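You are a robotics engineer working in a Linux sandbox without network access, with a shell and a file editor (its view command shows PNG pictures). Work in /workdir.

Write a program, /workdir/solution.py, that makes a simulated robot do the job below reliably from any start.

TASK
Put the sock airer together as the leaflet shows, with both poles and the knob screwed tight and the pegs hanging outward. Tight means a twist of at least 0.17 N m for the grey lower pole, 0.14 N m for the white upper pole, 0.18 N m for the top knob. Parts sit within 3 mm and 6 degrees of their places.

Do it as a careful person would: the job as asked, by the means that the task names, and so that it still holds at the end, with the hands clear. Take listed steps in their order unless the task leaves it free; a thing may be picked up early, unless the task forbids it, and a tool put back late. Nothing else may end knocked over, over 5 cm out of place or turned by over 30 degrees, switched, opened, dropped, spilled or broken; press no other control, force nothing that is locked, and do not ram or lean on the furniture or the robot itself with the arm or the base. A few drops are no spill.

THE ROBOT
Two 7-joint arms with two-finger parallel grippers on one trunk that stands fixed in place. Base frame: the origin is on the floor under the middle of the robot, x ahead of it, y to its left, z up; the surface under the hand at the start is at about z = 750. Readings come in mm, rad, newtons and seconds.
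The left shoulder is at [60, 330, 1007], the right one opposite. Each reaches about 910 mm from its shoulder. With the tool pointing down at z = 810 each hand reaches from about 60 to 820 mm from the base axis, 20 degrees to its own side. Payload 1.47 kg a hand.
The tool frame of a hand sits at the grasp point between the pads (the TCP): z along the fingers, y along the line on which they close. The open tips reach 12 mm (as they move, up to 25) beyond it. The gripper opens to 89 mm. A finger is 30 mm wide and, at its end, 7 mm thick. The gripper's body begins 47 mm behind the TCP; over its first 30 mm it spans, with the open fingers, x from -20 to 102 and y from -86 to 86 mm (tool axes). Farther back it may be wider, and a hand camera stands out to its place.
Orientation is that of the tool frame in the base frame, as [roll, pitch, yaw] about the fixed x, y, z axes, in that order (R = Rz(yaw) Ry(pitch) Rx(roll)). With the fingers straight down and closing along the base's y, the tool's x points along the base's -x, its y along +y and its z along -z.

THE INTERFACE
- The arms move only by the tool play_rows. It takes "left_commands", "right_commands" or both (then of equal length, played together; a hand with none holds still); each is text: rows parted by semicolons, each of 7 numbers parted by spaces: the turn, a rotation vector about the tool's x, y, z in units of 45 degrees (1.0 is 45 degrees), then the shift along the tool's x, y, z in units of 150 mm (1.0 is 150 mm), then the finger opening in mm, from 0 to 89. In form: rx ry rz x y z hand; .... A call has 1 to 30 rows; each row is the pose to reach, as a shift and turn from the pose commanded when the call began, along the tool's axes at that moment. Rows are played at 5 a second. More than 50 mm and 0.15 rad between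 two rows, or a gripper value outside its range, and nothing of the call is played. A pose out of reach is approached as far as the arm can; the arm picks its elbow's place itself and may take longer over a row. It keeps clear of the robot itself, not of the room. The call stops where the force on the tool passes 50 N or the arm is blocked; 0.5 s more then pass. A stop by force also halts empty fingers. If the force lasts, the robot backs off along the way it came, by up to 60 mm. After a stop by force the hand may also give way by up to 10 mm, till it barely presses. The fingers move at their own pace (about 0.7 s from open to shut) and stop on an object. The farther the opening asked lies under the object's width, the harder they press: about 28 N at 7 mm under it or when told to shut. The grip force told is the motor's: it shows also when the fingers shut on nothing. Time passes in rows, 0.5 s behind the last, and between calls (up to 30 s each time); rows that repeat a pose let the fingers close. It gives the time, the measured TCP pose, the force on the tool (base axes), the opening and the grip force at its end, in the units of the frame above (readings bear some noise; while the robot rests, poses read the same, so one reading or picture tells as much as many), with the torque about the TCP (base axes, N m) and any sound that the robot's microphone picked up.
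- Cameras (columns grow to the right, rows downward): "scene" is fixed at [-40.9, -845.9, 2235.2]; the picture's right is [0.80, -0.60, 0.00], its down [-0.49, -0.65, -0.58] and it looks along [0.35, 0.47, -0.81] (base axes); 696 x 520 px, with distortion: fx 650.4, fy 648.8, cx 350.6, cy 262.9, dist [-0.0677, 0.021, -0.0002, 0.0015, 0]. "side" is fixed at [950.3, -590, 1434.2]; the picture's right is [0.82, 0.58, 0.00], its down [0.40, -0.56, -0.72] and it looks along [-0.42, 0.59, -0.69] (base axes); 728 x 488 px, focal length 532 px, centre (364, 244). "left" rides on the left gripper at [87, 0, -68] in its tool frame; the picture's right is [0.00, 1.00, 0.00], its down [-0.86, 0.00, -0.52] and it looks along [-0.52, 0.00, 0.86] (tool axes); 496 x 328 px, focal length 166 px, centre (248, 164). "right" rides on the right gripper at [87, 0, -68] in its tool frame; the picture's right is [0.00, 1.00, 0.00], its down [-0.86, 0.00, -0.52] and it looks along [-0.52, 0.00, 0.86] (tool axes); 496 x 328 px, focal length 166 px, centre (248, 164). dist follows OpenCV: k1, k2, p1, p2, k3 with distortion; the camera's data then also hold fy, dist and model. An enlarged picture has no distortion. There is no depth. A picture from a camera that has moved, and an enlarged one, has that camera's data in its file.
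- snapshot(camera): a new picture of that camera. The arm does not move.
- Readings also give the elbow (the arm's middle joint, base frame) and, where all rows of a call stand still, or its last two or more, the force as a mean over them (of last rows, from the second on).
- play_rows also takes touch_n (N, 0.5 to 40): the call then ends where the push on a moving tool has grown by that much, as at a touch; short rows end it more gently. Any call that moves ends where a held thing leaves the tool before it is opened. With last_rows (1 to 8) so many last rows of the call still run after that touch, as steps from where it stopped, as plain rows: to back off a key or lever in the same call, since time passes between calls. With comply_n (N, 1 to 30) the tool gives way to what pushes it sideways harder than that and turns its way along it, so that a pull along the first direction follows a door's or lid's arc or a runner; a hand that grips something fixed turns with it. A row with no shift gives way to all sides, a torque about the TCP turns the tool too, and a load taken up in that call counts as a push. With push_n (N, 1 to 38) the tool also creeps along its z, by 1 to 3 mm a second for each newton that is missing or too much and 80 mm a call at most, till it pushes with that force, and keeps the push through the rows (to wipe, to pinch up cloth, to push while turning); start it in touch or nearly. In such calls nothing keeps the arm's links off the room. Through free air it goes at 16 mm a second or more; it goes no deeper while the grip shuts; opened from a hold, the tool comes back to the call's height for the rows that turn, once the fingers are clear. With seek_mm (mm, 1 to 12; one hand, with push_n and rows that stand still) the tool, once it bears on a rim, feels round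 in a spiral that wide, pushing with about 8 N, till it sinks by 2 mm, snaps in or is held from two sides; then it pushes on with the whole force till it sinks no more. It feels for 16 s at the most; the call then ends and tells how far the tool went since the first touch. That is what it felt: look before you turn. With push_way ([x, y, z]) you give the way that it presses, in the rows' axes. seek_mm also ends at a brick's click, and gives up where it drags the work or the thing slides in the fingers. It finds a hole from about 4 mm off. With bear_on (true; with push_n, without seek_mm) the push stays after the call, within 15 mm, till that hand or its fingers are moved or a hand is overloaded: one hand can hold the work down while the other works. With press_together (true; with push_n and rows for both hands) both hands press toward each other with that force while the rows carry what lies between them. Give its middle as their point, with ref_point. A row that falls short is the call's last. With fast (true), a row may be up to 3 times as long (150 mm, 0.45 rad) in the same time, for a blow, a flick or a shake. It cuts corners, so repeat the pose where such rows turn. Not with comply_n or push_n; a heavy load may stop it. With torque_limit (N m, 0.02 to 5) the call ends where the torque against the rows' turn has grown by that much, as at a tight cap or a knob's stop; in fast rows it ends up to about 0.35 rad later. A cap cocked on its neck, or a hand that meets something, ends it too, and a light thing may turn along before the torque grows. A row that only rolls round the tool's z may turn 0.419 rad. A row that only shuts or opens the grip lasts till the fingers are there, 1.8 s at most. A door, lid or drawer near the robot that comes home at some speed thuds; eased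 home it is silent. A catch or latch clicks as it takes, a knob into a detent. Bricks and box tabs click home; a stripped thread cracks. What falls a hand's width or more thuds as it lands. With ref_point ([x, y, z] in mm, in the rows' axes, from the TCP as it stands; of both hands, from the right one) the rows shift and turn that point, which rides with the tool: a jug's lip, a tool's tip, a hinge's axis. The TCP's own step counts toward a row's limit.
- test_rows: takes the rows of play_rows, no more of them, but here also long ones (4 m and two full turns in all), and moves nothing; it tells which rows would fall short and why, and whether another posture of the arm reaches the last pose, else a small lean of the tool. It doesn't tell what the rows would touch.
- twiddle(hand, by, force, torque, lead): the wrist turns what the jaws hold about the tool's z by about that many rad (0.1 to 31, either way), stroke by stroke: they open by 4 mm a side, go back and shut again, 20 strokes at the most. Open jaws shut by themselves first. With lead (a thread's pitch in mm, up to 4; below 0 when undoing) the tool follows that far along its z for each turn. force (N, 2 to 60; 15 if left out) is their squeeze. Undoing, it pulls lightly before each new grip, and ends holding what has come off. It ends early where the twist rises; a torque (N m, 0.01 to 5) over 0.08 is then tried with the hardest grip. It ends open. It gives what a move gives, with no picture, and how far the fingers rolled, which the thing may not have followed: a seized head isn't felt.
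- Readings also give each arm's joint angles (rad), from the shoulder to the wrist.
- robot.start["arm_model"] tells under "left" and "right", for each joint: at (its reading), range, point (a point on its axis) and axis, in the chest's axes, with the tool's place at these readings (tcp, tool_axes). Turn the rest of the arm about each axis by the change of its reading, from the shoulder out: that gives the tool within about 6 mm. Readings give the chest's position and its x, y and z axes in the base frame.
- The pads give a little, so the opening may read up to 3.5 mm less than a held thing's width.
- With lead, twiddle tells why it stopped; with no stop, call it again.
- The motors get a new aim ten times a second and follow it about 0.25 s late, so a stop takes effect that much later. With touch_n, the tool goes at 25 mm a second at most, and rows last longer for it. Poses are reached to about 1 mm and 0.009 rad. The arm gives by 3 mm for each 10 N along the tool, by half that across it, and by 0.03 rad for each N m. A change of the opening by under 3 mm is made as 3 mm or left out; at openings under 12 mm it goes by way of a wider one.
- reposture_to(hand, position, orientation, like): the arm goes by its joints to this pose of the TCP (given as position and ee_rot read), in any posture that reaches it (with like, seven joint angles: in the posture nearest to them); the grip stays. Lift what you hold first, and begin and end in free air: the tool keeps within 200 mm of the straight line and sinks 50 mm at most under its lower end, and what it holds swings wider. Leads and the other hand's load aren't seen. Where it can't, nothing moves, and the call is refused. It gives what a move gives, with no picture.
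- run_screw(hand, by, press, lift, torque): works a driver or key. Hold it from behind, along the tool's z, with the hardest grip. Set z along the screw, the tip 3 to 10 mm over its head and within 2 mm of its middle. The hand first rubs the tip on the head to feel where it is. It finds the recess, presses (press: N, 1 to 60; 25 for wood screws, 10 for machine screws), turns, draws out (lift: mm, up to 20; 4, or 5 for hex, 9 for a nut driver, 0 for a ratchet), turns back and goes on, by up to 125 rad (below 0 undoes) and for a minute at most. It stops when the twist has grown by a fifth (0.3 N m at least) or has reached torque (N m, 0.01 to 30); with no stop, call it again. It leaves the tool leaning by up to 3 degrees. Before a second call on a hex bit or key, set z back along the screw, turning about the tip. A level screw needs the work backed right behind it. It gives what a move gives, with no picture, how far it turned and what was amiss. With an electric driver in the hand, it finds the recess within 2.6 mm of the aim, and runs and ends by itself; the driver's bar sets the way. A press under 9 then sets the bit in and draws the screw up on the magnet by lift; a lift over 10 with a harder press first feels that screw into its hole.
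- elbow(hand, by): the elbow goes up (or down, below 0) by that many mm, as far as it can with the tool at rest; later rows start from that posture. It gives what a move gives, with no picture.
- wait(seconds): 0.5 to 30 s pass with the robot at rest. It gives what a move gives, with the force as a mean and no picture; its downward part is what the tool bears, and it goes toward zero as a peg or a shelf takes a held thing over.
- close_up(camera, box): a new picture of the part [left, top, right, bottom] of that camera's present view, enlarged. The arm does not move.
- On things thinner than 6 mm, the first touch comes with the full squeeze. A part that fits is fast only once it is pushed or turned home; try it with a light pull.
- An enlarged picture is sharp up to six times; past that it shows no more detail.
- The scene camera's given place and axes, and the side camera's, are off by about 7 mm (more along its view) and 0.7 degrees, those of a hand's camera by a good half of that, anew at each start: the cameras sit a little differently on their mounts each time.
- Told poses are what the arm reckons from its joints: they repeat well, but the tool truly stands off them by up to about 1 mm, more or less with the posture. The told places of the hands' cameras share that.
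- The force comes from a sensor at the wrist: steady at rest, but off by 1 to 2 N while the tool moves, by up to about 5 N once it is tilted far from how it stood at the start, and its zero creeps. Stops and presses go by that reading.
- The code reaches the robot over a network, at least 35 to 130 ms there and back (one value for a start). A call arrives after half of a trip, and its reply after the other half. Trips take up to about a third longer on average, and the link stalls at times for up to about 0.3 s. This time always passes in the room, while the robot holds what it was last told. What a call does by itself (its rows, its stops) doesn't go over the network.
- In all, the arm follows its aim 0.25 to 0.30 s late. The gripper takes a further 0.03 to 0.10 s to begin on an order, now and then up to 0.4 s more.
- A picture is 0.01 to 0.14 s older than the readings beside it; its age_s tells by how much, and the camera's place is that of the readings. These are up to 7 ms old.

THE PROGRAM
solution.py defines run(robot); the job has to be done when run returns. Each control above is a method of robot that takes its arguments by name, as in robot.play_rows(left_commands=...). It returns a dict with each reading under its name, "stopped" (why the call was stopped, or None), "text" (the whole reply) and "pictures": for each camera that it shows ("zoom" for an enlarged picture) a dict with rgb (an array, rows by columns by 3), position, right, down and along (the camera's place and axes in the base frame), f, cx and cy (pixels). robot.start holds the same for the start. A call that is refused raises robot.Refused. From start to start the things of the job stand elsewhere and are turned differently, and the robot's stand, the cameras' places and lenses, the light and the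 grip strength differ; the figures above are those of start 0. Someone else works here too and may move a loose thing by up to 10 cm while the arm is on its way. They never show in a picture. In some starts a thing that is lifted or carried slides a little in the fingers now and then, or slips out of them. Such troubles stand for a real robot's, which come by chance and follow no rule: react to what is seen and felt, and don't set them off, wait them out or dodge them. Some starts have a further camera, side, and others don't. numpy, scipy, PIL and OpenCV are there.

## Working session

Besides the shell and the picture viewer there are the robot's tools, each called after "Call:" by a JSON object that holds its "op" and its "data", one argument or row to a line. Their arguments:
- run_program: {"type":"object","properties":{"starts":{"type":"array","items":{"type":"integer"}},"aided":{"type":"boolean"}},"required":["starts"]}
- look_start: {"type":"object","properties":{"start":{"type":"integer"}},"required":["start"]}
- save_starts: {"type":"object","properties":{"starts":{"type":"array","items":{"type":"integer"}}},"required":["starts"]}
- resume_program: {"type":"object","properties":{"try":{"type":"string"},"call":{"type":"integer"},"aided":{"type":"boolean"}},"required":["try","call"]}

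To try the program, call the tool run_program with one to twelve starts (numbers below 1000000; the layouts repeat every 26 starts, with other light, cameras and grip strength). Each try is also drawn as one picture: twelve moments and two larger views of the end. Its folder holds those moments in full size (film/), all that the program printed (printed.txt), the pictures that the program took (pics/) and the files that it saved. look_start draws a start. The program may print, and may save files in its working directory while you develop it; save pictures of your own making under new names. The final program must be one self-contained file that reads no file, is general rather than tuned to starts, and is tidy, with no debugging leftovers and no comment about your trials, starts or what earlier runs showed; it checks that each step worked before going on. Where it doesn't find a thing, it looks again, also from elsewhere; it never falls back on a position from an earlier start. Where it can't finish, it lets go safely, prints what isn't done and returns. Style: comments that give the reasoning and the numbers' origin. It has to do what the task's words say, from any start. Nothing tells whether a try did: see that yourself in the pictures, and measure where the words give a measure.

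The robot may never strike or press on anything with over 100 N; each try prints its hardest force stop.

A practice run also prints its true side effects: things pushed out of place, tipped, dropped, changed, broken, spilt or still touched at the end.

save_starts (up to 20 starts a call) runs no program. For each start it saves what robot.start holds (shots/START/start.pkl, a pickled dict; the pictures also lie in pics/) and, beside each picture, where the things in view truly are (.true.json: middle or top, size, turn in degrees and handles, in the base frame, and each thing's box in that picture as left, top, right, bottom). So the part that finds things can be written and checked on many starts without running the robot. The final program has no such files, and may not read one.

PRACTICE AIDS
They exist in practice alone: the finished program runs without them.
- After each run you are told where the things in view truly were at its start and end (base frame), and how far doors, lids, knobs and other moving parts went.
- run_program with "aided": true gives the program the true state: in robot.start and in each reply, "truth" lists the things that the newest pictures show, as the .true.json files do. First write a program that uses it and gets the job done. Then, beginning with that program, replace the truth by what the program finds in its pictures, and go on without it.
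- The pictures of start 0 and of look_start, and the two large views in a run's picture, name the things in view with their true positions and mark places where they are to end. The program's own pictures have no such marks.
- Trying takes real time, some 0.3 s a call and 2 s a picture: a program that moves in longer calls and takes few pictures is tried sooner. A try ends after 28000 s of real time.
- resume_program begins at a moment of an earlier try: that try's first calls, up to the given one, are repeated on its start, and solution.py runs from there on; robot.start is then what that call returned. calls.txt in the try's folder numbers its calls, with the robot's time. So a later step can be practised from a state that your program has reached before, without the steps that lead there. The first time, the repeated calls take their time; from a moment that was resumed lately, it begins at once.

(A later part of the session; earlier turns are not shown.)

```bash
cd /workdir && grep -h twid runs/010*/log.txt | sed -E "s/ q \[[^]]*\]//; s/ +/ /g; s/\{.*\}//" | cut -c1-260; W=200 ./lg 010_start0 'DRAW' 'airer 0.29' | cut -c1-150; W=200 ./lg 010_start1 'DRAW' 'SAVED dish' | grep -A2 "25}" | cut -c1-150; ls -la --time-style=full-iso runs/010_start4/*.pkl | awk '{print $7,$9}' | sort | head -20; grep -c refused runs/010*/log.txt; grep -h leant runs/010*/log.txt | head -3
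```

```text
[192 324 30 p56] . l twid  [477.4 4. 835.4] e [0. 0. 0.] F [ 0.1 -0.1 0.2] M [0.01 0.01 0.01] w 38.00 0.00 fingers rolled: 17.994 strokes: 7
[193 361 30 p56] . l twid  [477.1 4.5 834.3] e [0. 0. 0.] F [0.2 0.2 0. ] M [-0.03 0.04 0.02] w 37.20 0.00 fingers rolled: 7.138 strokes: 5 stopped: the twist at the wrist rose to the torque asked for
[232 470 32 p65] . l twid  [477.4 4. 920. ] e [0. 0. 0.] F [ 0.3 0.1 -0.1] M [-0.02 0.04 0.03] w 32.40 0.00 fingers rolled: 17.994 strokes: 7
[233 504 32 p65] . l twid  [477.3 4.3 919.2] e [0. 0. 0.] F [ 0.1 0. -0.1] M [-0.01 0.02 0.02] w 32.40 0.10 fingers rolled: 6.615 strokes: 4 stopped: the twist at the wrist rose to the torque asked for
[182 326 33 p58] . l twid  [512.7 -60.9 837.5] e [0. 0. 0.] F [-0.3 -0.1 -0.1] M [ 0.02 -0.05 0.01] w 37.50 0.00 fingers rolled: 17.994 strokes: 7
[183 362 33 p58] . l twid  [512.3 -61. 836.1] e [0. 0. 0.] F [-0.1 0. -0.1] M [ 0.01 -0.02 0.02] w 37.50 0.10 fingers rolled: 6.964 strokes: 5 stopped: the twist at the wrist rose to the torque asked for
[220 464 36 p67] . l twid  [511.7 -62. 918.8] e [0. 0. 0.] F [-0.2 0.1 0. ] M [-0.01 -0.04 0.01] w 32.90 0.00 fingers rolled: 17.994 strokes: 7
[221 518 36 p67] . l twid  [511.5 -61.7 917. ] e [0. 0. 0.] F [-0.1 0.3 -0.2] M [-0.05 -0.03 0.03] w 32.90 0.10 fingers rolled: 10.856 strokes: 6 stopped: the twist at the wrist rose to the torque asked for
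[171 300 31 p52] . l twid  [472.2 -49.2 833.9] e [0. 0. 0.] F [ 0.1 0. -0.3] M [-0.01 0.02 0. ] w 38.10 0.10 fingers rolled: 17.994 strokes: 7
[172 337 31 p52] . l twid  [471.6 -49.7 832.6] e [0. 0. 0.] F [ 0. 0.2 -0.1] M [-0.03 0.01 0. ] w 37.80 0.00 fingers rolled: 7.138 strokes: 5 stopped: the twist at the wrist rose to the torque asked for
[213 446 32 p61] . l twid  [472.4 -49. 920.4] e [0. 0. 0.] F [ 0. 0. -0.2] M [-0.01 0. -0.01] w 32.30 0.00 fingers rolled: 17.994 strokes: 7
[214 481 32 p61] . l twid  [472.5 -48.4 919.1] e [0. 0. 0.] F [-0.1 0.1 -0.2] M [ 0. -0.01 -0.01] w 32.30 0.10 fingers rolled: 7.138 strokes: 5 stopped: the twist at the wrist rose to the torque asked for
98 p38 DRAW [-121.34 -0. -0.12]
99 p38 . l play [436.7 432.6 991.2] e [-0.1 -0.1 0.2] F [-0.1 0.3 1.1] M [-0.04 0.09 -0.02] w 19.60 0.10
100 p38 . l repo [506.9 262.8 1044.2] e [0.2 0.3 0.3] F [-1.1 0.4 0.4] M [-0.03 -0.12 0.05] w 19.60 0.00
101 p38 . l repo [561.7 150.4 992.7] e [0.1 -0.1 0.] F [-1.4 0.5 -0.1] M [-0.08 -0.19 0.09] w 19.60 0.00
102 p38 . l repo [585.8 24.9 839.9] e [-0.2 0.3 -0.3] F [-0.2 -0.2 -0.2] M [0.02 -0.03 0.01] w 19.60 0.20
103 p39 airer 0.94 T([586.26 25.77 750.05] [-0. 0. -0.]) 0 [0.94]
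104 p39 . l play {'touch_n': 6.0} [585.6 25.1 795.] e [-0.4 0.5 -0.2] F [-0.2 -0.4 0.3] M [0.06 -0.05 0.01] w 19.60 0.00
105 p39 . l play {'touch_n': 25} [456.1 25.2 794.6] e [-0.5 0.6 -0.5] F [-0.1 -0.1 0.3] M [0.01 -0.02 0.01] w 19.60 0.10
106 p39 . l play [460.7 25.6 794.9] e [-0.4 0.4 0.3] F [-0.5 -0.3 0.] M [0.02 -0.07 0.01] w 19.60 0.10
107 p39 . l play [460.6 25.7 840.2] e [-0.1 -0.1 0.3] F [-0.4 -0.2 -0.1] M [0.03 -0.07 0.01] w 19.60 0.00
108 p39 . l repo [484.7 36. 989.4] e [-0.1 0.4 0.1] F [-0.8 0.2 -0.1] M [-0.04 -0.12 0.05] w 19.60 0.10
110 p40 . l repo [567. 31.1 970.9] e [-0. 0.4 -0.8] F [-1. 0.3 -0.4] M [-0.08 -0.13 0.07] w 19.60 0.10
111 p40 . l repo [615.3 61. 931.8] e [0.3 0.3 0.1] F [-1. 0. -0.9] M [-0.05 -0.05 0.07] w 19.60 0.10
113 p41 . l repo [561.3 87.5 1041.4] e [0. 0.3 -0.4] F [-1.1 -0.1 -0.9] M [-0.06 -0.08 0.07] w 19.60 0.10
114 p41 . l repo [553.5 134.3 977.6] e [-0.1 -0.3 -0.2] F [-1.1 0.2 -0.7] M [-0.1 -0.07 0.13] w 19.60 0.10
115 p41 . l repo [522.8 201.1 903.8] e [0.3 0. -0.3] F [-1.1 0. -0.8] M [-0.11 -0.08 0.17] w 19.60 0.00
116 p42 airer 0.29 T([330.66 43.65 750.] [-0. 0. -0.]) 0 [0.29]
126 p45 DRAW [0. 0. 0.]
126 p45 === SAVED dish1
126 p45 PICK left <dish [663.1 354.8 758.4] tilt0.5 yaw-0.0 q0.79> w 3 cost 0 True T([673.9 292.83 789.16] [-165. -14.5 1.6]) 27 | true [-0.1 0.3 -0.4
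127 p45 . l play [522.9 200.5 904.2] e [0.4 -0.6 0.1] F [-1.5 -0.1 -0.7] M [-0.1 -0.11 0.21] w 26.60 0.00
128 p45 . l repo [523.4 200.2 1013.6] e [0.5 -0.3 -0.6] F [-1.2 0. -0.8] M [-0.11 -0.08 0.18] w 26.60 0.10
129 p45 . l repo [563.6 237.2 941.8] e [-0. -0.2 -0.1] F [-0.8 0. -0.3] M [-0.04 -0.1 0.06] w 26.60 0.00
130 p45 . l repo [676.1 282.1 942.6] e [0.4 0.3 -0.1] F [0.2 -0.3 0.] M [0.03 0. 0.01] w 26.60 0.10
131 p45 . l repo [675. 282.2 832.3] e [-0.7 0.4 -0.4] F [0.3 -0.2 0.6] M [-0.01 0.01 0.02] w 26.60 0.00
132 p46 hover 0.85 [-2.69 -0.41 -0.1] -2.36
133 p46 . l play {'touch_n': 6.0} [672.3 282.6 828.1] e [-0.5 0. 0.3] F [0.4 -0.1 0.3] M [0. 0.04 0.02] w 26.60 0.10
134 p46 . l play {'touch_n': 6.0} [671.2 292.6 788.9] e [-0. 0.2 -0.2] F [0.1 -0.5 0.2] M [0.06 0.01 0.02] w 26.60 0.00
135 p46 . l play [671. 292.6 788.9] e [-0.2 0.2 -0.2] F [0. -0.1 0.7] M [0.07 0.05 0.04] w 5.90 27.00
136 p46 . l play {'touch_n': 12} [671. 292. 803.7] e [-0.2 -0.4 -0.4] F [0.3 -0.2 -0.7] M [0.01 0.03 0.01] w 5.90 26.70
137 p46 . l play [670.5 292.4 834.] e [-0.7 -0. -0.1] F [0.1 -0.2 -0.6] M [-0.01 -0.01 0.01] w 5.90 27.10
138 p47 held 0.87 T([-2.45 -2.5 -1.39] [-1.3 -0.1 -0.])
138 p47 FIT left dish [0. 0. 15.8] T([399.83 24.15 796.88] [-121.2 116.4 -15.9])
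139 p47 . r repo [454.9 -199.1 1034.5] e [0. -0.5 0.3] F [0.6 -0.5 -0.1] M [0.09 0.09 0.09] w 88.40 0.10
140 p47 . r repo [349.6 -440.7 1080.4] e [-0.4 -0.7 0.4] F [0.8 -0.2 -0.3] M [0.02 0.12 -0.01] w 88.40 0.00
141 p47 . l repo [670.6 292.3 943.2] e [-0.1 0.2 -0.7] F [0.4 -0.1 -0.5] M [-0.02 0.03 0.02] w 5.90 26.70
142 p47 . l repo [564.8 120.6 965.4] e [0.7 -0.1 0.7] F [0.1 -0.1 0.1] M [-0.04 0.04 0.01] w 5.90 26.90
143 p47 . l repo [399.6 24.6 955.6] e [-0.2 0.4 0.7] F [-0.4 0. 0.2] M [0. 0. 0.01] w 5.90 26.70
144 p47 . l repo [400.4 24.5 844.9] e [0.6 0.3 0.] F [-0.2 0.1 0.7] M [-0.03 0.05 0.01] w 5.90 27.40
145 p47 . l play {'touch_n': 6.0} [400.5 24.4 824.4] e [0.7 0.3 0.5] F [-0.1 0.1 0.4] M [-0.04 0.04 0.01] w 5.90 26.80
147 p48 . r repo [491.4 -257.3 1012.2] e [-0.1 0.1 0.3] F [0.5 -0.4 0.2] M [0.04 0.07 0.03] w 88.40 0.00
148 p48 . r repo [507.6 -22.9 897.9] e [-0.9 0.4 -0.] F [0.3 -0.5 0.] M [0.06 0.05 0.02] w 88.40 0.10
150 p49 . r repo [514.2 -65.8 864.7] e [0. -0.4 0.5] F [0.5 -0.1 0.2] M [-0.03 0.04 0.06] w 88.40 0.10
151 p50 airer 0.06 T([460.99 26.74 750.] [-0. 0. -0.]) 0 [0.06]
152 p50 . l repo [474.3 282.6 961.3] e [0.7 0.6 0.5] F [-0.3 0.2 -0.1] M [-0.07 -0.01 0.] w 5.90 27.50
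153 p50 . l repo [350.5 440.8 1080.5] e [0.5 0.8 0.5] F [-0.3 0. -0.3] M [-0.04 -0.07 0.] w 5.90 27.30
155 p51 . r repo [529.1 -34.9 972.5] e [0.5 -0. -0.1] F [0.6 -0.5 0.] M [0.06 0.07 0.03] w 88.40 0.10
157 p52 . r repo [465.4 -9. 988.1] e [-0.2 -0.3 0.2] F [0.4 -0.4 -0.3] M [0.08 0.05 0.06] w 88.40 0.00
158 p52 . r repo [417.2 -49.3 974.8] e [0. -0.1 0.7] F [0.6 -0.3 0.] M [0.03 0.06 0.08] w 88.40 0.10
159 p53 airer 0.18 T([447. 103.55 750.] [-0. 0. -0.]) 0 [0.18]
161 p54 . r repo [411.8 -114.2 887.3] e [-0.5 -0.4 0.3] F [0.5 -0.6 -0.2] M [0.07 0.04 0.1] w 88.40 0.00
162 p54 . r repo [441.8 -166. 894.1] e [0.4 -0.9 0.2] F [0.9 -1.2 0.] M [0.04 0.05 0.18] w 88.40 0.00
164 p55 . r repo [519.5 -125.3 913.2] e [-0.3 0.3 0.1] F [0.6 -0.9 -0.1] M [0.06 0.04 0.11] w 88.40 0.10
165 p55 . r repo [586.7 -91. 917.9] e [-0.1 0.1 0.] F [0.7 -0.4 -0.1] M [0.02 0.07 0.1] w 88.40 0.00
166 p56 airer 0.20 T([364.23 135.49 750.] [-0. 0. -0.]) 0 [0.2]
166 p56 TROUBLE the airer is not to be seen
167 p56 . l play [350.6 440.4 1080.3] e [0.6 0.4 0.3] F [-0.5 0.1 -0.2] M [-0.05 -0.09 0.01] w 5.90 27.40
168 p57 held 0.92 T([-0.01 -0.16 -0.53] [-0.7 0. -0.])
168 p57 FIT left dish [0. 0. 15.8] T([399.59 24.18 796.6] [-120.8 116.1 -16.8])
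169 p57 . l repo [469.6 280. 970.1] e [0.7 0.3 0.1] F [0. -0.2 0.2] M [-0.02 0.01 0.02] w 5.90 26.70
170 p57 . l repo [399.4 24.6 844.6] e [-0.2 0.4 0.] F [-0.4 0.2 0.4] M [-0.04 0.01 0.] w 5.90 27.10
171 p57 . l play {'touch_n': 6.0} [400.1 24.2 823.5] e [0.5 0. -0.1] F [-0.5 0.1 0.6] M [-0.03 -0.01 0.] w 5.90 26.60
173 p58 . r repo [519.3 -52.8 874.] e [-0.1 -0.7 0.1] F [0.2 -0.3 0.] M [0.02 0.02 0.05] w 88.40 0.10
175 p59 . r repo [500.6 -63.4 874.3] e [0.5 -0.1 0.4] F [0.5 -0.3 -0.2] M [0.01 0.05 0.05] w 88.40 0.10
176 p60 airer 0.05 T([460.99 26.74 750.] [-0. 0. -0.]) 0 [0.05]
177 p60 . l repo [474.5 287.7 961.7] e [-0.1 0.4 0.5] F [0. 0. 0.2] M [-0.05 0.02 0.02] w 5.90 26.60
178 p60 . l repo [350.9 439.4 1079.1] e [0.9 -0.6 -0.9] F [-0.2 0.1 -0.7] M [-0.04 -0.06 0.] w 5.90 27.00
180 p61 . r repo [393.6 -35. 972.4] e [0.2 -0.1 -0.2] F [0.4 -0.3 -0.1] M [0.04 0.07 0.02] w 88.40 0.20
182 p62 . r repo [522.6 -31.9 975.5] e [-0.1 -0.4 0.3] F [0.5 -0.5 -0.1] M [0.05 0.07 0.04] w 88.40 0.00
183 p63 airer 0.15 T([414.96 -104.13 750.] [-0. 0. -0.]) 0 [0.15]
185 p64 . r repo [454.4 -17.4 992.] e [-0.2 -0.1 0.1] F [0.3 -0.2 -0.1] M [0.03 0.02 0.04] w 88.40 0.00
186 p64 . r repo [377.8 -66.8 955.8] e [0. -0.3 0.2] F [0.5 -0.3 -0.1] M [0.03 0.07 0.07] w 88.40 0.10
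188 p65 . r repo [448.5 -65.5 953.1] e [0.4 -0.1 0.5] F [0.8 -0.2 -0.1] M [0.01 0.08 0.09] w 88.40 0.00
189 p65 . r repo [500. -141.6 918.1] e [-0.1 -0.5 0.2] F [0.4 -0.1 0.] M [-0.01 0.02 0.06] w 88.40 0.00
190 p66 airer 0.17 T([427.55 -90.42 750.] [-0. 0. -0.]) 0 [0.17]
190 p66 TROUBLE the airer is not to be seen
191 p66 . l play [349.9 439.9 1079.6] e [-0.1 -0.1 -0.4] F [-0.3 -0.1 -0.2] M [-0.01 -0.07 0.01] w 5.90 26.90
192 p67 held 0.93 T([-0.09 0.08 -0.06] [-0.1 -0. -0.])
192 p67 FIT left dish [0. 0. 15.8] T([399.45 24.1 796.56] [-120.8 116. -16.9])
193 p67 . l repo [468.5 279.5 969.6] e [-0.2 -0.1 -0.4] F [-0.2 0. -0.1] M [-0.05 -0.01 0.] w 5.90 26.80
194 p67 . l repo [399.4 24.3 845.2] e [-0.1 0.2 0.6] F [-0.2 -0.4 0.3] M [0.03 0.02 0.03] w 5.90 27.10
195 p67 . l play {'touch_n': 6.0} [399.7 24.3 824.1] e [0.2 0.2 0.5] F [-0.2 0. 0.4] M [-0.01 0.02 0.] w 5.90 26.80
197 p68 . r repo [500.2 -64.1 874.6] e [0.1 -0.8 0.7] F [0.7 -0.5 -0.4] M [0.05 0.06 0.04] w 88.40 0.10
199 p69 . r repo [537.3 -7.3 887.8] e [0.1 -0.2 0.1] F [0.7 -0.3 -0.2] M [0.03 0.08 0.04] w 88.40 0.10
200 p70 airer 0.05 T([460.99 26.74 750.] [-0. 0. -0.]) 0 [0.05]
200 p70 no way T([399.4 23.8 823.6] [-120.7 116. -16.8]) [0.68 0.11 0.09 2.44 -0.51 0.45 -0.32] 10.84 74.76 T([350. 440. 1080.] [178. 26.9 0.]) [-0.36
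200 p70 TROUBLE no clear way for the left hand
201 p70 . l play [399.3 23.8 823.6] e [-0.2 -0.3 0.] F [-0.6 0.1 0.1] M [-0.02 -0.03 0.01] w 5.90 26.90
202 p71 held 0.90 T([0.02 -0.06 0.08] [-0. -0. -0.])
202 p71 FIT left dish [0. 0. 15.8] T([399.5 24.11 796.46] [-120.8 116. -16.9])
203 p71 . l repo [399.8 23.6 845.] e [0.3 -0.5 0.5] F [-0.8 -0.1 -0.1] M [0. -0.08 0.01] w 5.90 26.60
204 p71 . l play {'touch_n': 6.0} [400.1 24.4 824.] e [0.6 0.3 0.5] F [-0.4 0.1 0.3] M [-0.02 -0.01 0.01] w 5.90 27.30
207 p73 . r repo [514.4 -65.4 864.2] e [0.2 -0. 0.] F [0.5 -0.6 -0.1] M [0.05 0.06 0.04] w 88.40 0.00
208 p74 airer 0.06 T([460.99 26.74 750.] [-0. 0. -0.]) 0 [0.06]
209 p74 . l repo [474.8 286.7 961.6] e [0.3 0.5 0.2] F [0.3 -0.2 0.3] M [-0.03 0.04 0.01] w 5.90 27.10
210 p74 . l repo [350. 440.6 1079.4] e [-0. 0.6 -0.6] F [0. 0.2 -0.7] M [-0.06 -0.04 0.02] w 5.90 27.10
212 p75 . r repo [529. -35.3 973.] e [0.4 -0.4 0.4] F [0.3 -0.1 0.1] M [-0.02 0.03 0.02] w 88.40 0.10
214 p76 . r repo [465.9 -9.2 988.7] e [0.2 -0.5 0.6] F [0.3 -0.6 0.] M [0.07 0.03 0.04] w 88.40 0.00
215 p76 . r repo [417.6 -49.3 974.9] e [0.4 -0.1 0.8] F [0.4 -0.7 0.] M [0.07 0.04 0.1] w 88.40 0.10
216 p77 airer 0.13 T([450.14 103.39 750.] [-0. 0. -0.]) 0 [0.13]
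218 p78 . r repo [411.9 -113.3 887.6] e [-0.2 0.4 0.3] F [0.4 -0.4 -0.1] M [0.03 0.04 0.08] w 88.40 0.10
219 p78 . r repo [441.2 -165.5 894.3] e [-0.2 -0.4 0.4] F [0.5 -0.6 -0.3] M [0.05 0.01 0.13] w 88.40 0.00
221 p79 . r repo [520. -125.3 914.1] e [0.2 0.1 0.5] F [0.4 -0.7 -0.7] M [0.13 0.02 0.09] w 88.40 0.00
222 p79 . r repo [587. -90.8 917.2] e [0.2 0.3 -0.7] F [0.2 -0.8 0.] M [0.05 -0.01 0.01] w 88.40 0.10
223 p80 airer 0.17 T([587.59 -85.55 750.] [-0. 0. -0.]) 0 [0.17]
223 p80 TROUBLE the airer is not to be seen
224 p80 . l play [349.8 439.8 1080.2] e [-0.2 -0.2 0.2] F [-0.5 -0.1 0.] M [-0.02 -0.1 0.01] w 5.90 27.40
225 p81 held 0.92 T([0.01 0.08 -0.12] [0. 0. 0.])
225 p81 FIT left dish [0. 0. 15.8] T([399.45 24.14 796.62] [-120.8 116. -16.9])
226 p81 . l repo [468.8 279.1 970.7] e [0.2 -0.3 0.5] F [-0.3 -0.4 0.1] M [0.01 -0.03 0.02] w 5.90 26.90
227 p81 . l repo [399.9 24.7 844.7] e [0.5 0.6 0.1] F [-0.8 -0.1 0.2] M [0. -0.06 0.] w 5.90 27.10
228 p81 . l play {'touch_n': 6.0} [399.8 23.8 823.8] e [0.4 -0.3 0.2] F [-0.4 0. 0.6] M [-0.01 0.01 0.01] w 5.90 27.20
230 p82 . r repo [518.7 -52.3 873.7] e [-0.7 -0.2 -0.2] F [0.1 -0.1 0.3] M [-0.04 0. 0.07] w 88.40 0.00
232 p83 . r repo [500.1 -63.3 874.6] e [-0. 0. 0.7] F [0.4 0. -0.1] M [-0.02 0.03 0.06] w 88.40 0.10
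233 p84 airer 0.06 T([460.99 26.74 750.] [-0. 0. -0.]) 0 [0.06]
234 p84 . l repo [399.8 24.5 873.8] e [-0.1 0.4 0.1] F [-0.3 -0.1 0.4] M [0.01 0. 0.02] w 5.90 26.90
235 p84 . l repo [462. 277.6 983.4] e [0.1 -0.3 0.1] F [0.1 -0.4 0.2] M [0.01 0.01 0.02] w 5.90 27.50
236 p84 . l repo [349.6 439.9 1079.6] e [-0.4 -0.1 -0.4] F [-0.3 -0.2 -0.1] M [0. -0.08 0.01] w 5.90 27.00
238 p85 . r repo [393.3 -35.2 973.3] e [-0.1 -0.3 0.7] F [0.5 0.4 0.2] M [-0.09 0.07 0.04] w 88.40 0.00
240 p86 . r repo [523.5 -31.4 975.6] e [0.8 0.1 0.4] F [0.3 0. -0.1] M [-0.01 0.02 0.06] w 88.40 0.00
241 p87 airer 0.15 T([380.55 131.06 750.] [-0. 0. -0.]) 0 [0.15]
243 p88 . r repo [454.4 -15.8 991.4] e [0.1 -0.3 -0.1] F [0.2 -0.1 0.] M [0.01 0.03 0.05] w 88.40 0.00
244 p88 . r repo [377.4 -66.6 955.9] e [-0.4 -0.1 0.3] F [0.5 -0.1 -0.1] M [0. 0.04 0.08] w 88.40 0.00
246 p89 . r repo [448. -66.4 953.2] e [0.4 -1. 0.] F [0.5 0.1 0.2] M [-0.07 0.04 0.07] w 88.40 0.10
247 p89 . r repo [499.9 -140.8 917.6] e [-0.2 0.3 -0.3] F [0.4 0. 0.] M [-0.03 0.02 0.06] w 88.40 0.10
248 p90 airer 0.14 T([416.94 -76.65 750.] [-0. 0. -0.]) 0 [0.14]
248 p90 TROUBLE the airer is not to be seen
249 p90 . l play [350.1 439.9 1079.9] e [0.1 -0.1 -0.1] F [-0.4 0.1 -0.3] M [-0.05 -0.08 0.01] w 5.90 27.30
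250 p91 held 0.92 T([0.03 -0.1 -0.04] [-0. 0. 0.])
250 p91 FIT left dish [0. 0. 15.8] T([399.53 24.16 796.63] [-120.8 116. -16.9])
251 p91 . l repo [468.5 279.9 969.2] e [-0.1 0.1 -0.3] F [-0.2 0.2 0.1] M [-0.09 -0.03 0.] w 5.90 27.60
252 p91 . l repo [398.9 24.7 845.1] e [-0.6 0.5 0.5] F [-0.6 0.3 0.3] M [-0.07 -0.03 -0.01] w 5.90 27.30
253 p91 . l play {'touch_n': 6.0} [399.1 24.8 824.3] e [-0.4 0.6 0.7] F [-0.4 -0.1 0.5] M [-0.01 0. 0.02] w 5.90 27.30
255 p92 . r repo [499.7 -63.7 873.6] e [-0.4 -0.4 -0.3] F [0.3 0.5 -0.5] M [-0.01 0.07 0.08] w 88.40 0.10
257 p93 . r repo [537.5 -6.9 888.2] e [0.3 0.2 0.5] F [0.1 0.1 -0.3] M [-0.01 0.01 0.04] w 88.40 0.10
258 p94 airer 0.07 T([460.99 26.74 750.] [-0. 0. -0.]) 0 [0.07]
258 p94 no way T([399.1 24.9 823.4] [-120.7 116.3 -16.7]) [0.66 0.1 0.11 2.44 -0.51 0.45 -0.32] 9.37 75.21 T([350. 440. 1080.] [178. 26.9 0.]) [-0.36 
258 p94 TROUBLE no clear way for the left hand
258 p94 SET DOWN left dish T([533.38 470.95 784.83] [-148. -72.7 10.2])
259 p94 . r repo [508.6 -257.7 1021.] e [0.9 1.4 -0.3] F [0.1 0.2 0.2] M [-0.07 0. 0.03] w 88.40 0.00
260 p94 . r repo [349.7 -439.4 1079.7] e [-0.3 0.6 -0.3] F [0.3 0.3 0.1] M [-0.05 0.03 0.01] w 88.40 0.10
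261 p94 . l repo [399.2 24.7 1004.2] e [0.5 0.1 0.3] F [-0.5 0.1 0.2] M [-0.03 -0.03 0.] w 5.90 27.10
262 p94 . l repo [528.6 224. 946.5] e [0.7 0.5 -0.1] F [0. -0.4 0.1] M [0. -0.04 0.02] w 5.90 27.50
263 p94 . l repo [533.5 469.9 880.3] e [0.1 -1. 0.5] F [0.2 -0.4 -0.6] M [0.02 -0.01 0.] w 5.90 27.30
264 p94 . l repo [533.4 470.1 829.1] e [0. -0.8 -0.7] F [-0.1 -0.4 -0.9] M [0. -0.04 -0.01] w 5.90 27.30
265 p94 . l play {'touch_n': 4} [534.1 470. 780.6] e [0. 0. 0.] F [-0.1 -0.2 0.6] M [-0.01 -0.06 0.] w 5.90 27.10 stopped in row 28 (left hand): the f
266 p94 . l play [533.7 470.9 780.7] e [-0.4 0.9 0.1] F [0.1 0. 0.2] M [-0.02 -0.01 0.01] w 14.10 0.10
267 p94 . l play [533.7 470.9 780.7] e [0. 0. 0.] F [0.1 -0.3 0.2] M [0.04 -0.01 0.] w 30.00 0.00
268 p94 . l play [543.2 463.8 823.7] e [-0.5 0.7 -0.2] F [-0.1 -0.1 0.] M [0.01 -0.03 -0.01] w 30.00 0.00
268 p94 LOST <dish [485.2 507.4 749.8] tilt0.1 yaw40.1 q0.92>
269 p94 . l repo [463.6 469. 981.9] e [0.3 -0.3 -0.] F [-0.4 0.4 0.5] M [-0.07 -0.09 0.01] w 30.00 0.10
270 p94 . l repo [350.1 439.9 1079.7] e [0.1 -0.1 -0.3] F [-0.6 0.5 0.2] M [-0.07 -0.1 0.] w 30.00 0.00
270 p94 END
105 p39 . l play {'touch_n': 25} [538.3 5.4 799.9] e [7.6 3.3 4.8] F [10.2 0.5 0.9] M [0.03 -0.17 0.03] w 22.00 4.80
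106 p39 . l play {'touch_n': 25} [469.6 4.2 799.9] e [7.5 2.1 4.8] F [11.1 0.5 1.6] M [0.02 -0.47 0.01] w 22.40 5.50
107 p39 . l play [474.5 3.5 800.3] e [-0.1 -0.7 0.4] F [0.1 -0.1 -0.1] M [0.01 -0.01 0.01] w 20.40 0.00
108 p39 . l play [474.1 3.5 845.7] e [0.3 -0.2 0.4] F [0.1 0. -0.1] M [-0.01 0.01 0.01] w 20.40 0.10
05:29:56.127477332 runs/010_start4/state_survey.pkl
05:30:43.180369157 runs/010_start4/state_dish1.pkl
05:31:50.217884691 runs/010_start4/state_grey1.pkl
05:33:10.046658423 runs/010_start4/state_greyt.pkl
05:36:23.541249990 runs/010_start4/state_whit1.pkl
05:37:40.380749380 runs/010_start4/state_whitt.pkl
05:40:35.563323588 runs/010_start4/state_hub1.pkl
05:42:31.811999389 runs/010_start4/state_arm6.pkl
05:53:49.291529713 runs/010_start4/views.pkl
runs/010_start0/log.txt:0
runs/010_start1/log.txt:0
runs/010_start2/log.txt:0
runs/010_start4/log.txt:0
```

```bash
cd /workdir && ./sv 010_start4 76:79 77:79 78:79 79- 80- 94-; for s in 1 2; do W=200 ./ev 010_start$s 'SAVED survey' 'SAVED arm6' | grep -E 'proud|INSP|TROUBLE|PASS|LOST' | cut -c1-170; done
```

```text
[146 200 26 p47] proud [0.17 -0.23 0.14]
[151 204 26 p49] INSPECT <dish [477.8 3.6 765.5] tilt0.1 yaw-80.0 q0.89> T([0.56 0.45 -0.3] [-0.1 -0.1 -0.]) z 15.6 | true [0.1 -0.6 0.5] 85.00 0
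[183 252 29 p54] proud [-0. -0.3 4.95]
[188 256 30 p56] INSPECT <grey pole [476.4 4.6 772.] tilt2.1 yaw-20.0 q0.84> T([-0.75 0.36 2.46] [0.8 2. -0.]) z 22.0
[198 365 30 p58] INSPECT <grey pole [476.2 4.3 769.4] tilt0.3 yaw-20.9 q0.88> T([-0.84 -0.7 -0.19] [0.1 0.3 -0.]) z 19.4
[223 398 31 p63] proud [-0.59 0.3 4.98]
[228 402 32 p65] INSPECT <white pole [477.1 3.9 844.5] tilt0.2 yaw-15.1 q0.87> T([0.54 0.36 5.05] [-0.3 -0.3 0.]) z 94.4
[238 508 32 p67] INSPECT <white pole [476.8 4.4 839.4] tilt0.4 yaw-2.1 q0.90> T([0.23 -0.04 0.02] [-0.4 0.1 -0.]) z 89.4
[265 550 34 p72] proud [0.64 -0.21 1.13]
[270 554 34 p74] INSPECT <hub [477.3 3.9 904.3] tilt0.2 yaw-27.7 q0.97> T([0.04 0.48 0.92] [0.3 0.1 -0.]) z 154.3 | true [0.7 0.1 0.7] -28.00 0
[133 182 29 p49] proud [-0.49 -0.39 0.2]
[138 186 30 p51] INSPECT <dish [511.7 -64.3 765.7] tilt0.3 yaw-72.6 q0.75> T([0.04 -0.41 -0.14] [0.2 0.1 0.]) z 15.7 | true [1.3 -0.7 0.3] 90.00 0
[169 233 32 p56] proud [-0.12 -0.96 12.19]
[170 251 32 p56] proud after seek [-1.32 2.14 4.39]
[175 255 33 p58] INSPECT <grey pole [510.6 -62.6 774.3] tilt1.3 yaw-20.1 q0.87> T([-0.38 -0.77 4.87] [-1.3 0.3 -0.]) z 24.5
[188 366 34 p60] INSPECT <grey pole [510.4 -62.6 769.7] tilt0.6 yaw-29.2 q0.86> T([-0.16 -1.32 0.23] [-0.5 0.3 -0.]) z 19.8
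[211 395 35 p65] proud [-1.08 0.25 4.93]
[216 399 36 p67] INSPECT <white pole [509.9 -61.8 844.1] tilt1.0 yaw-14.1 q0.81> T([-1.1 0.68 4.26] [-0.4 -0.9 0.]) z 94.0
[226 522 37 p69] INSPECT <white pole [509.6 -61.3 838.4] tilt1.2 yaw-10.9 q0.81> T([-1.45 1.37 -1.43] [-0.6 -1. 0.]) z 88.3
[251 560 40 p74] proud [0.93 -0.37 2.75]
[252 577 40 p74] proud after seek [1.63 -1.17 2.45]
[257 581 41 p76] INSPECT <hub [510.5 -61.6 904.2] tilt0.5 yaw-12.6 q0.88> T([1.91 -0.57 1.9] [0.9 1.3 -0.]) z 154.2 | true [0.3 -1.4 0.8] -13.00 0
```

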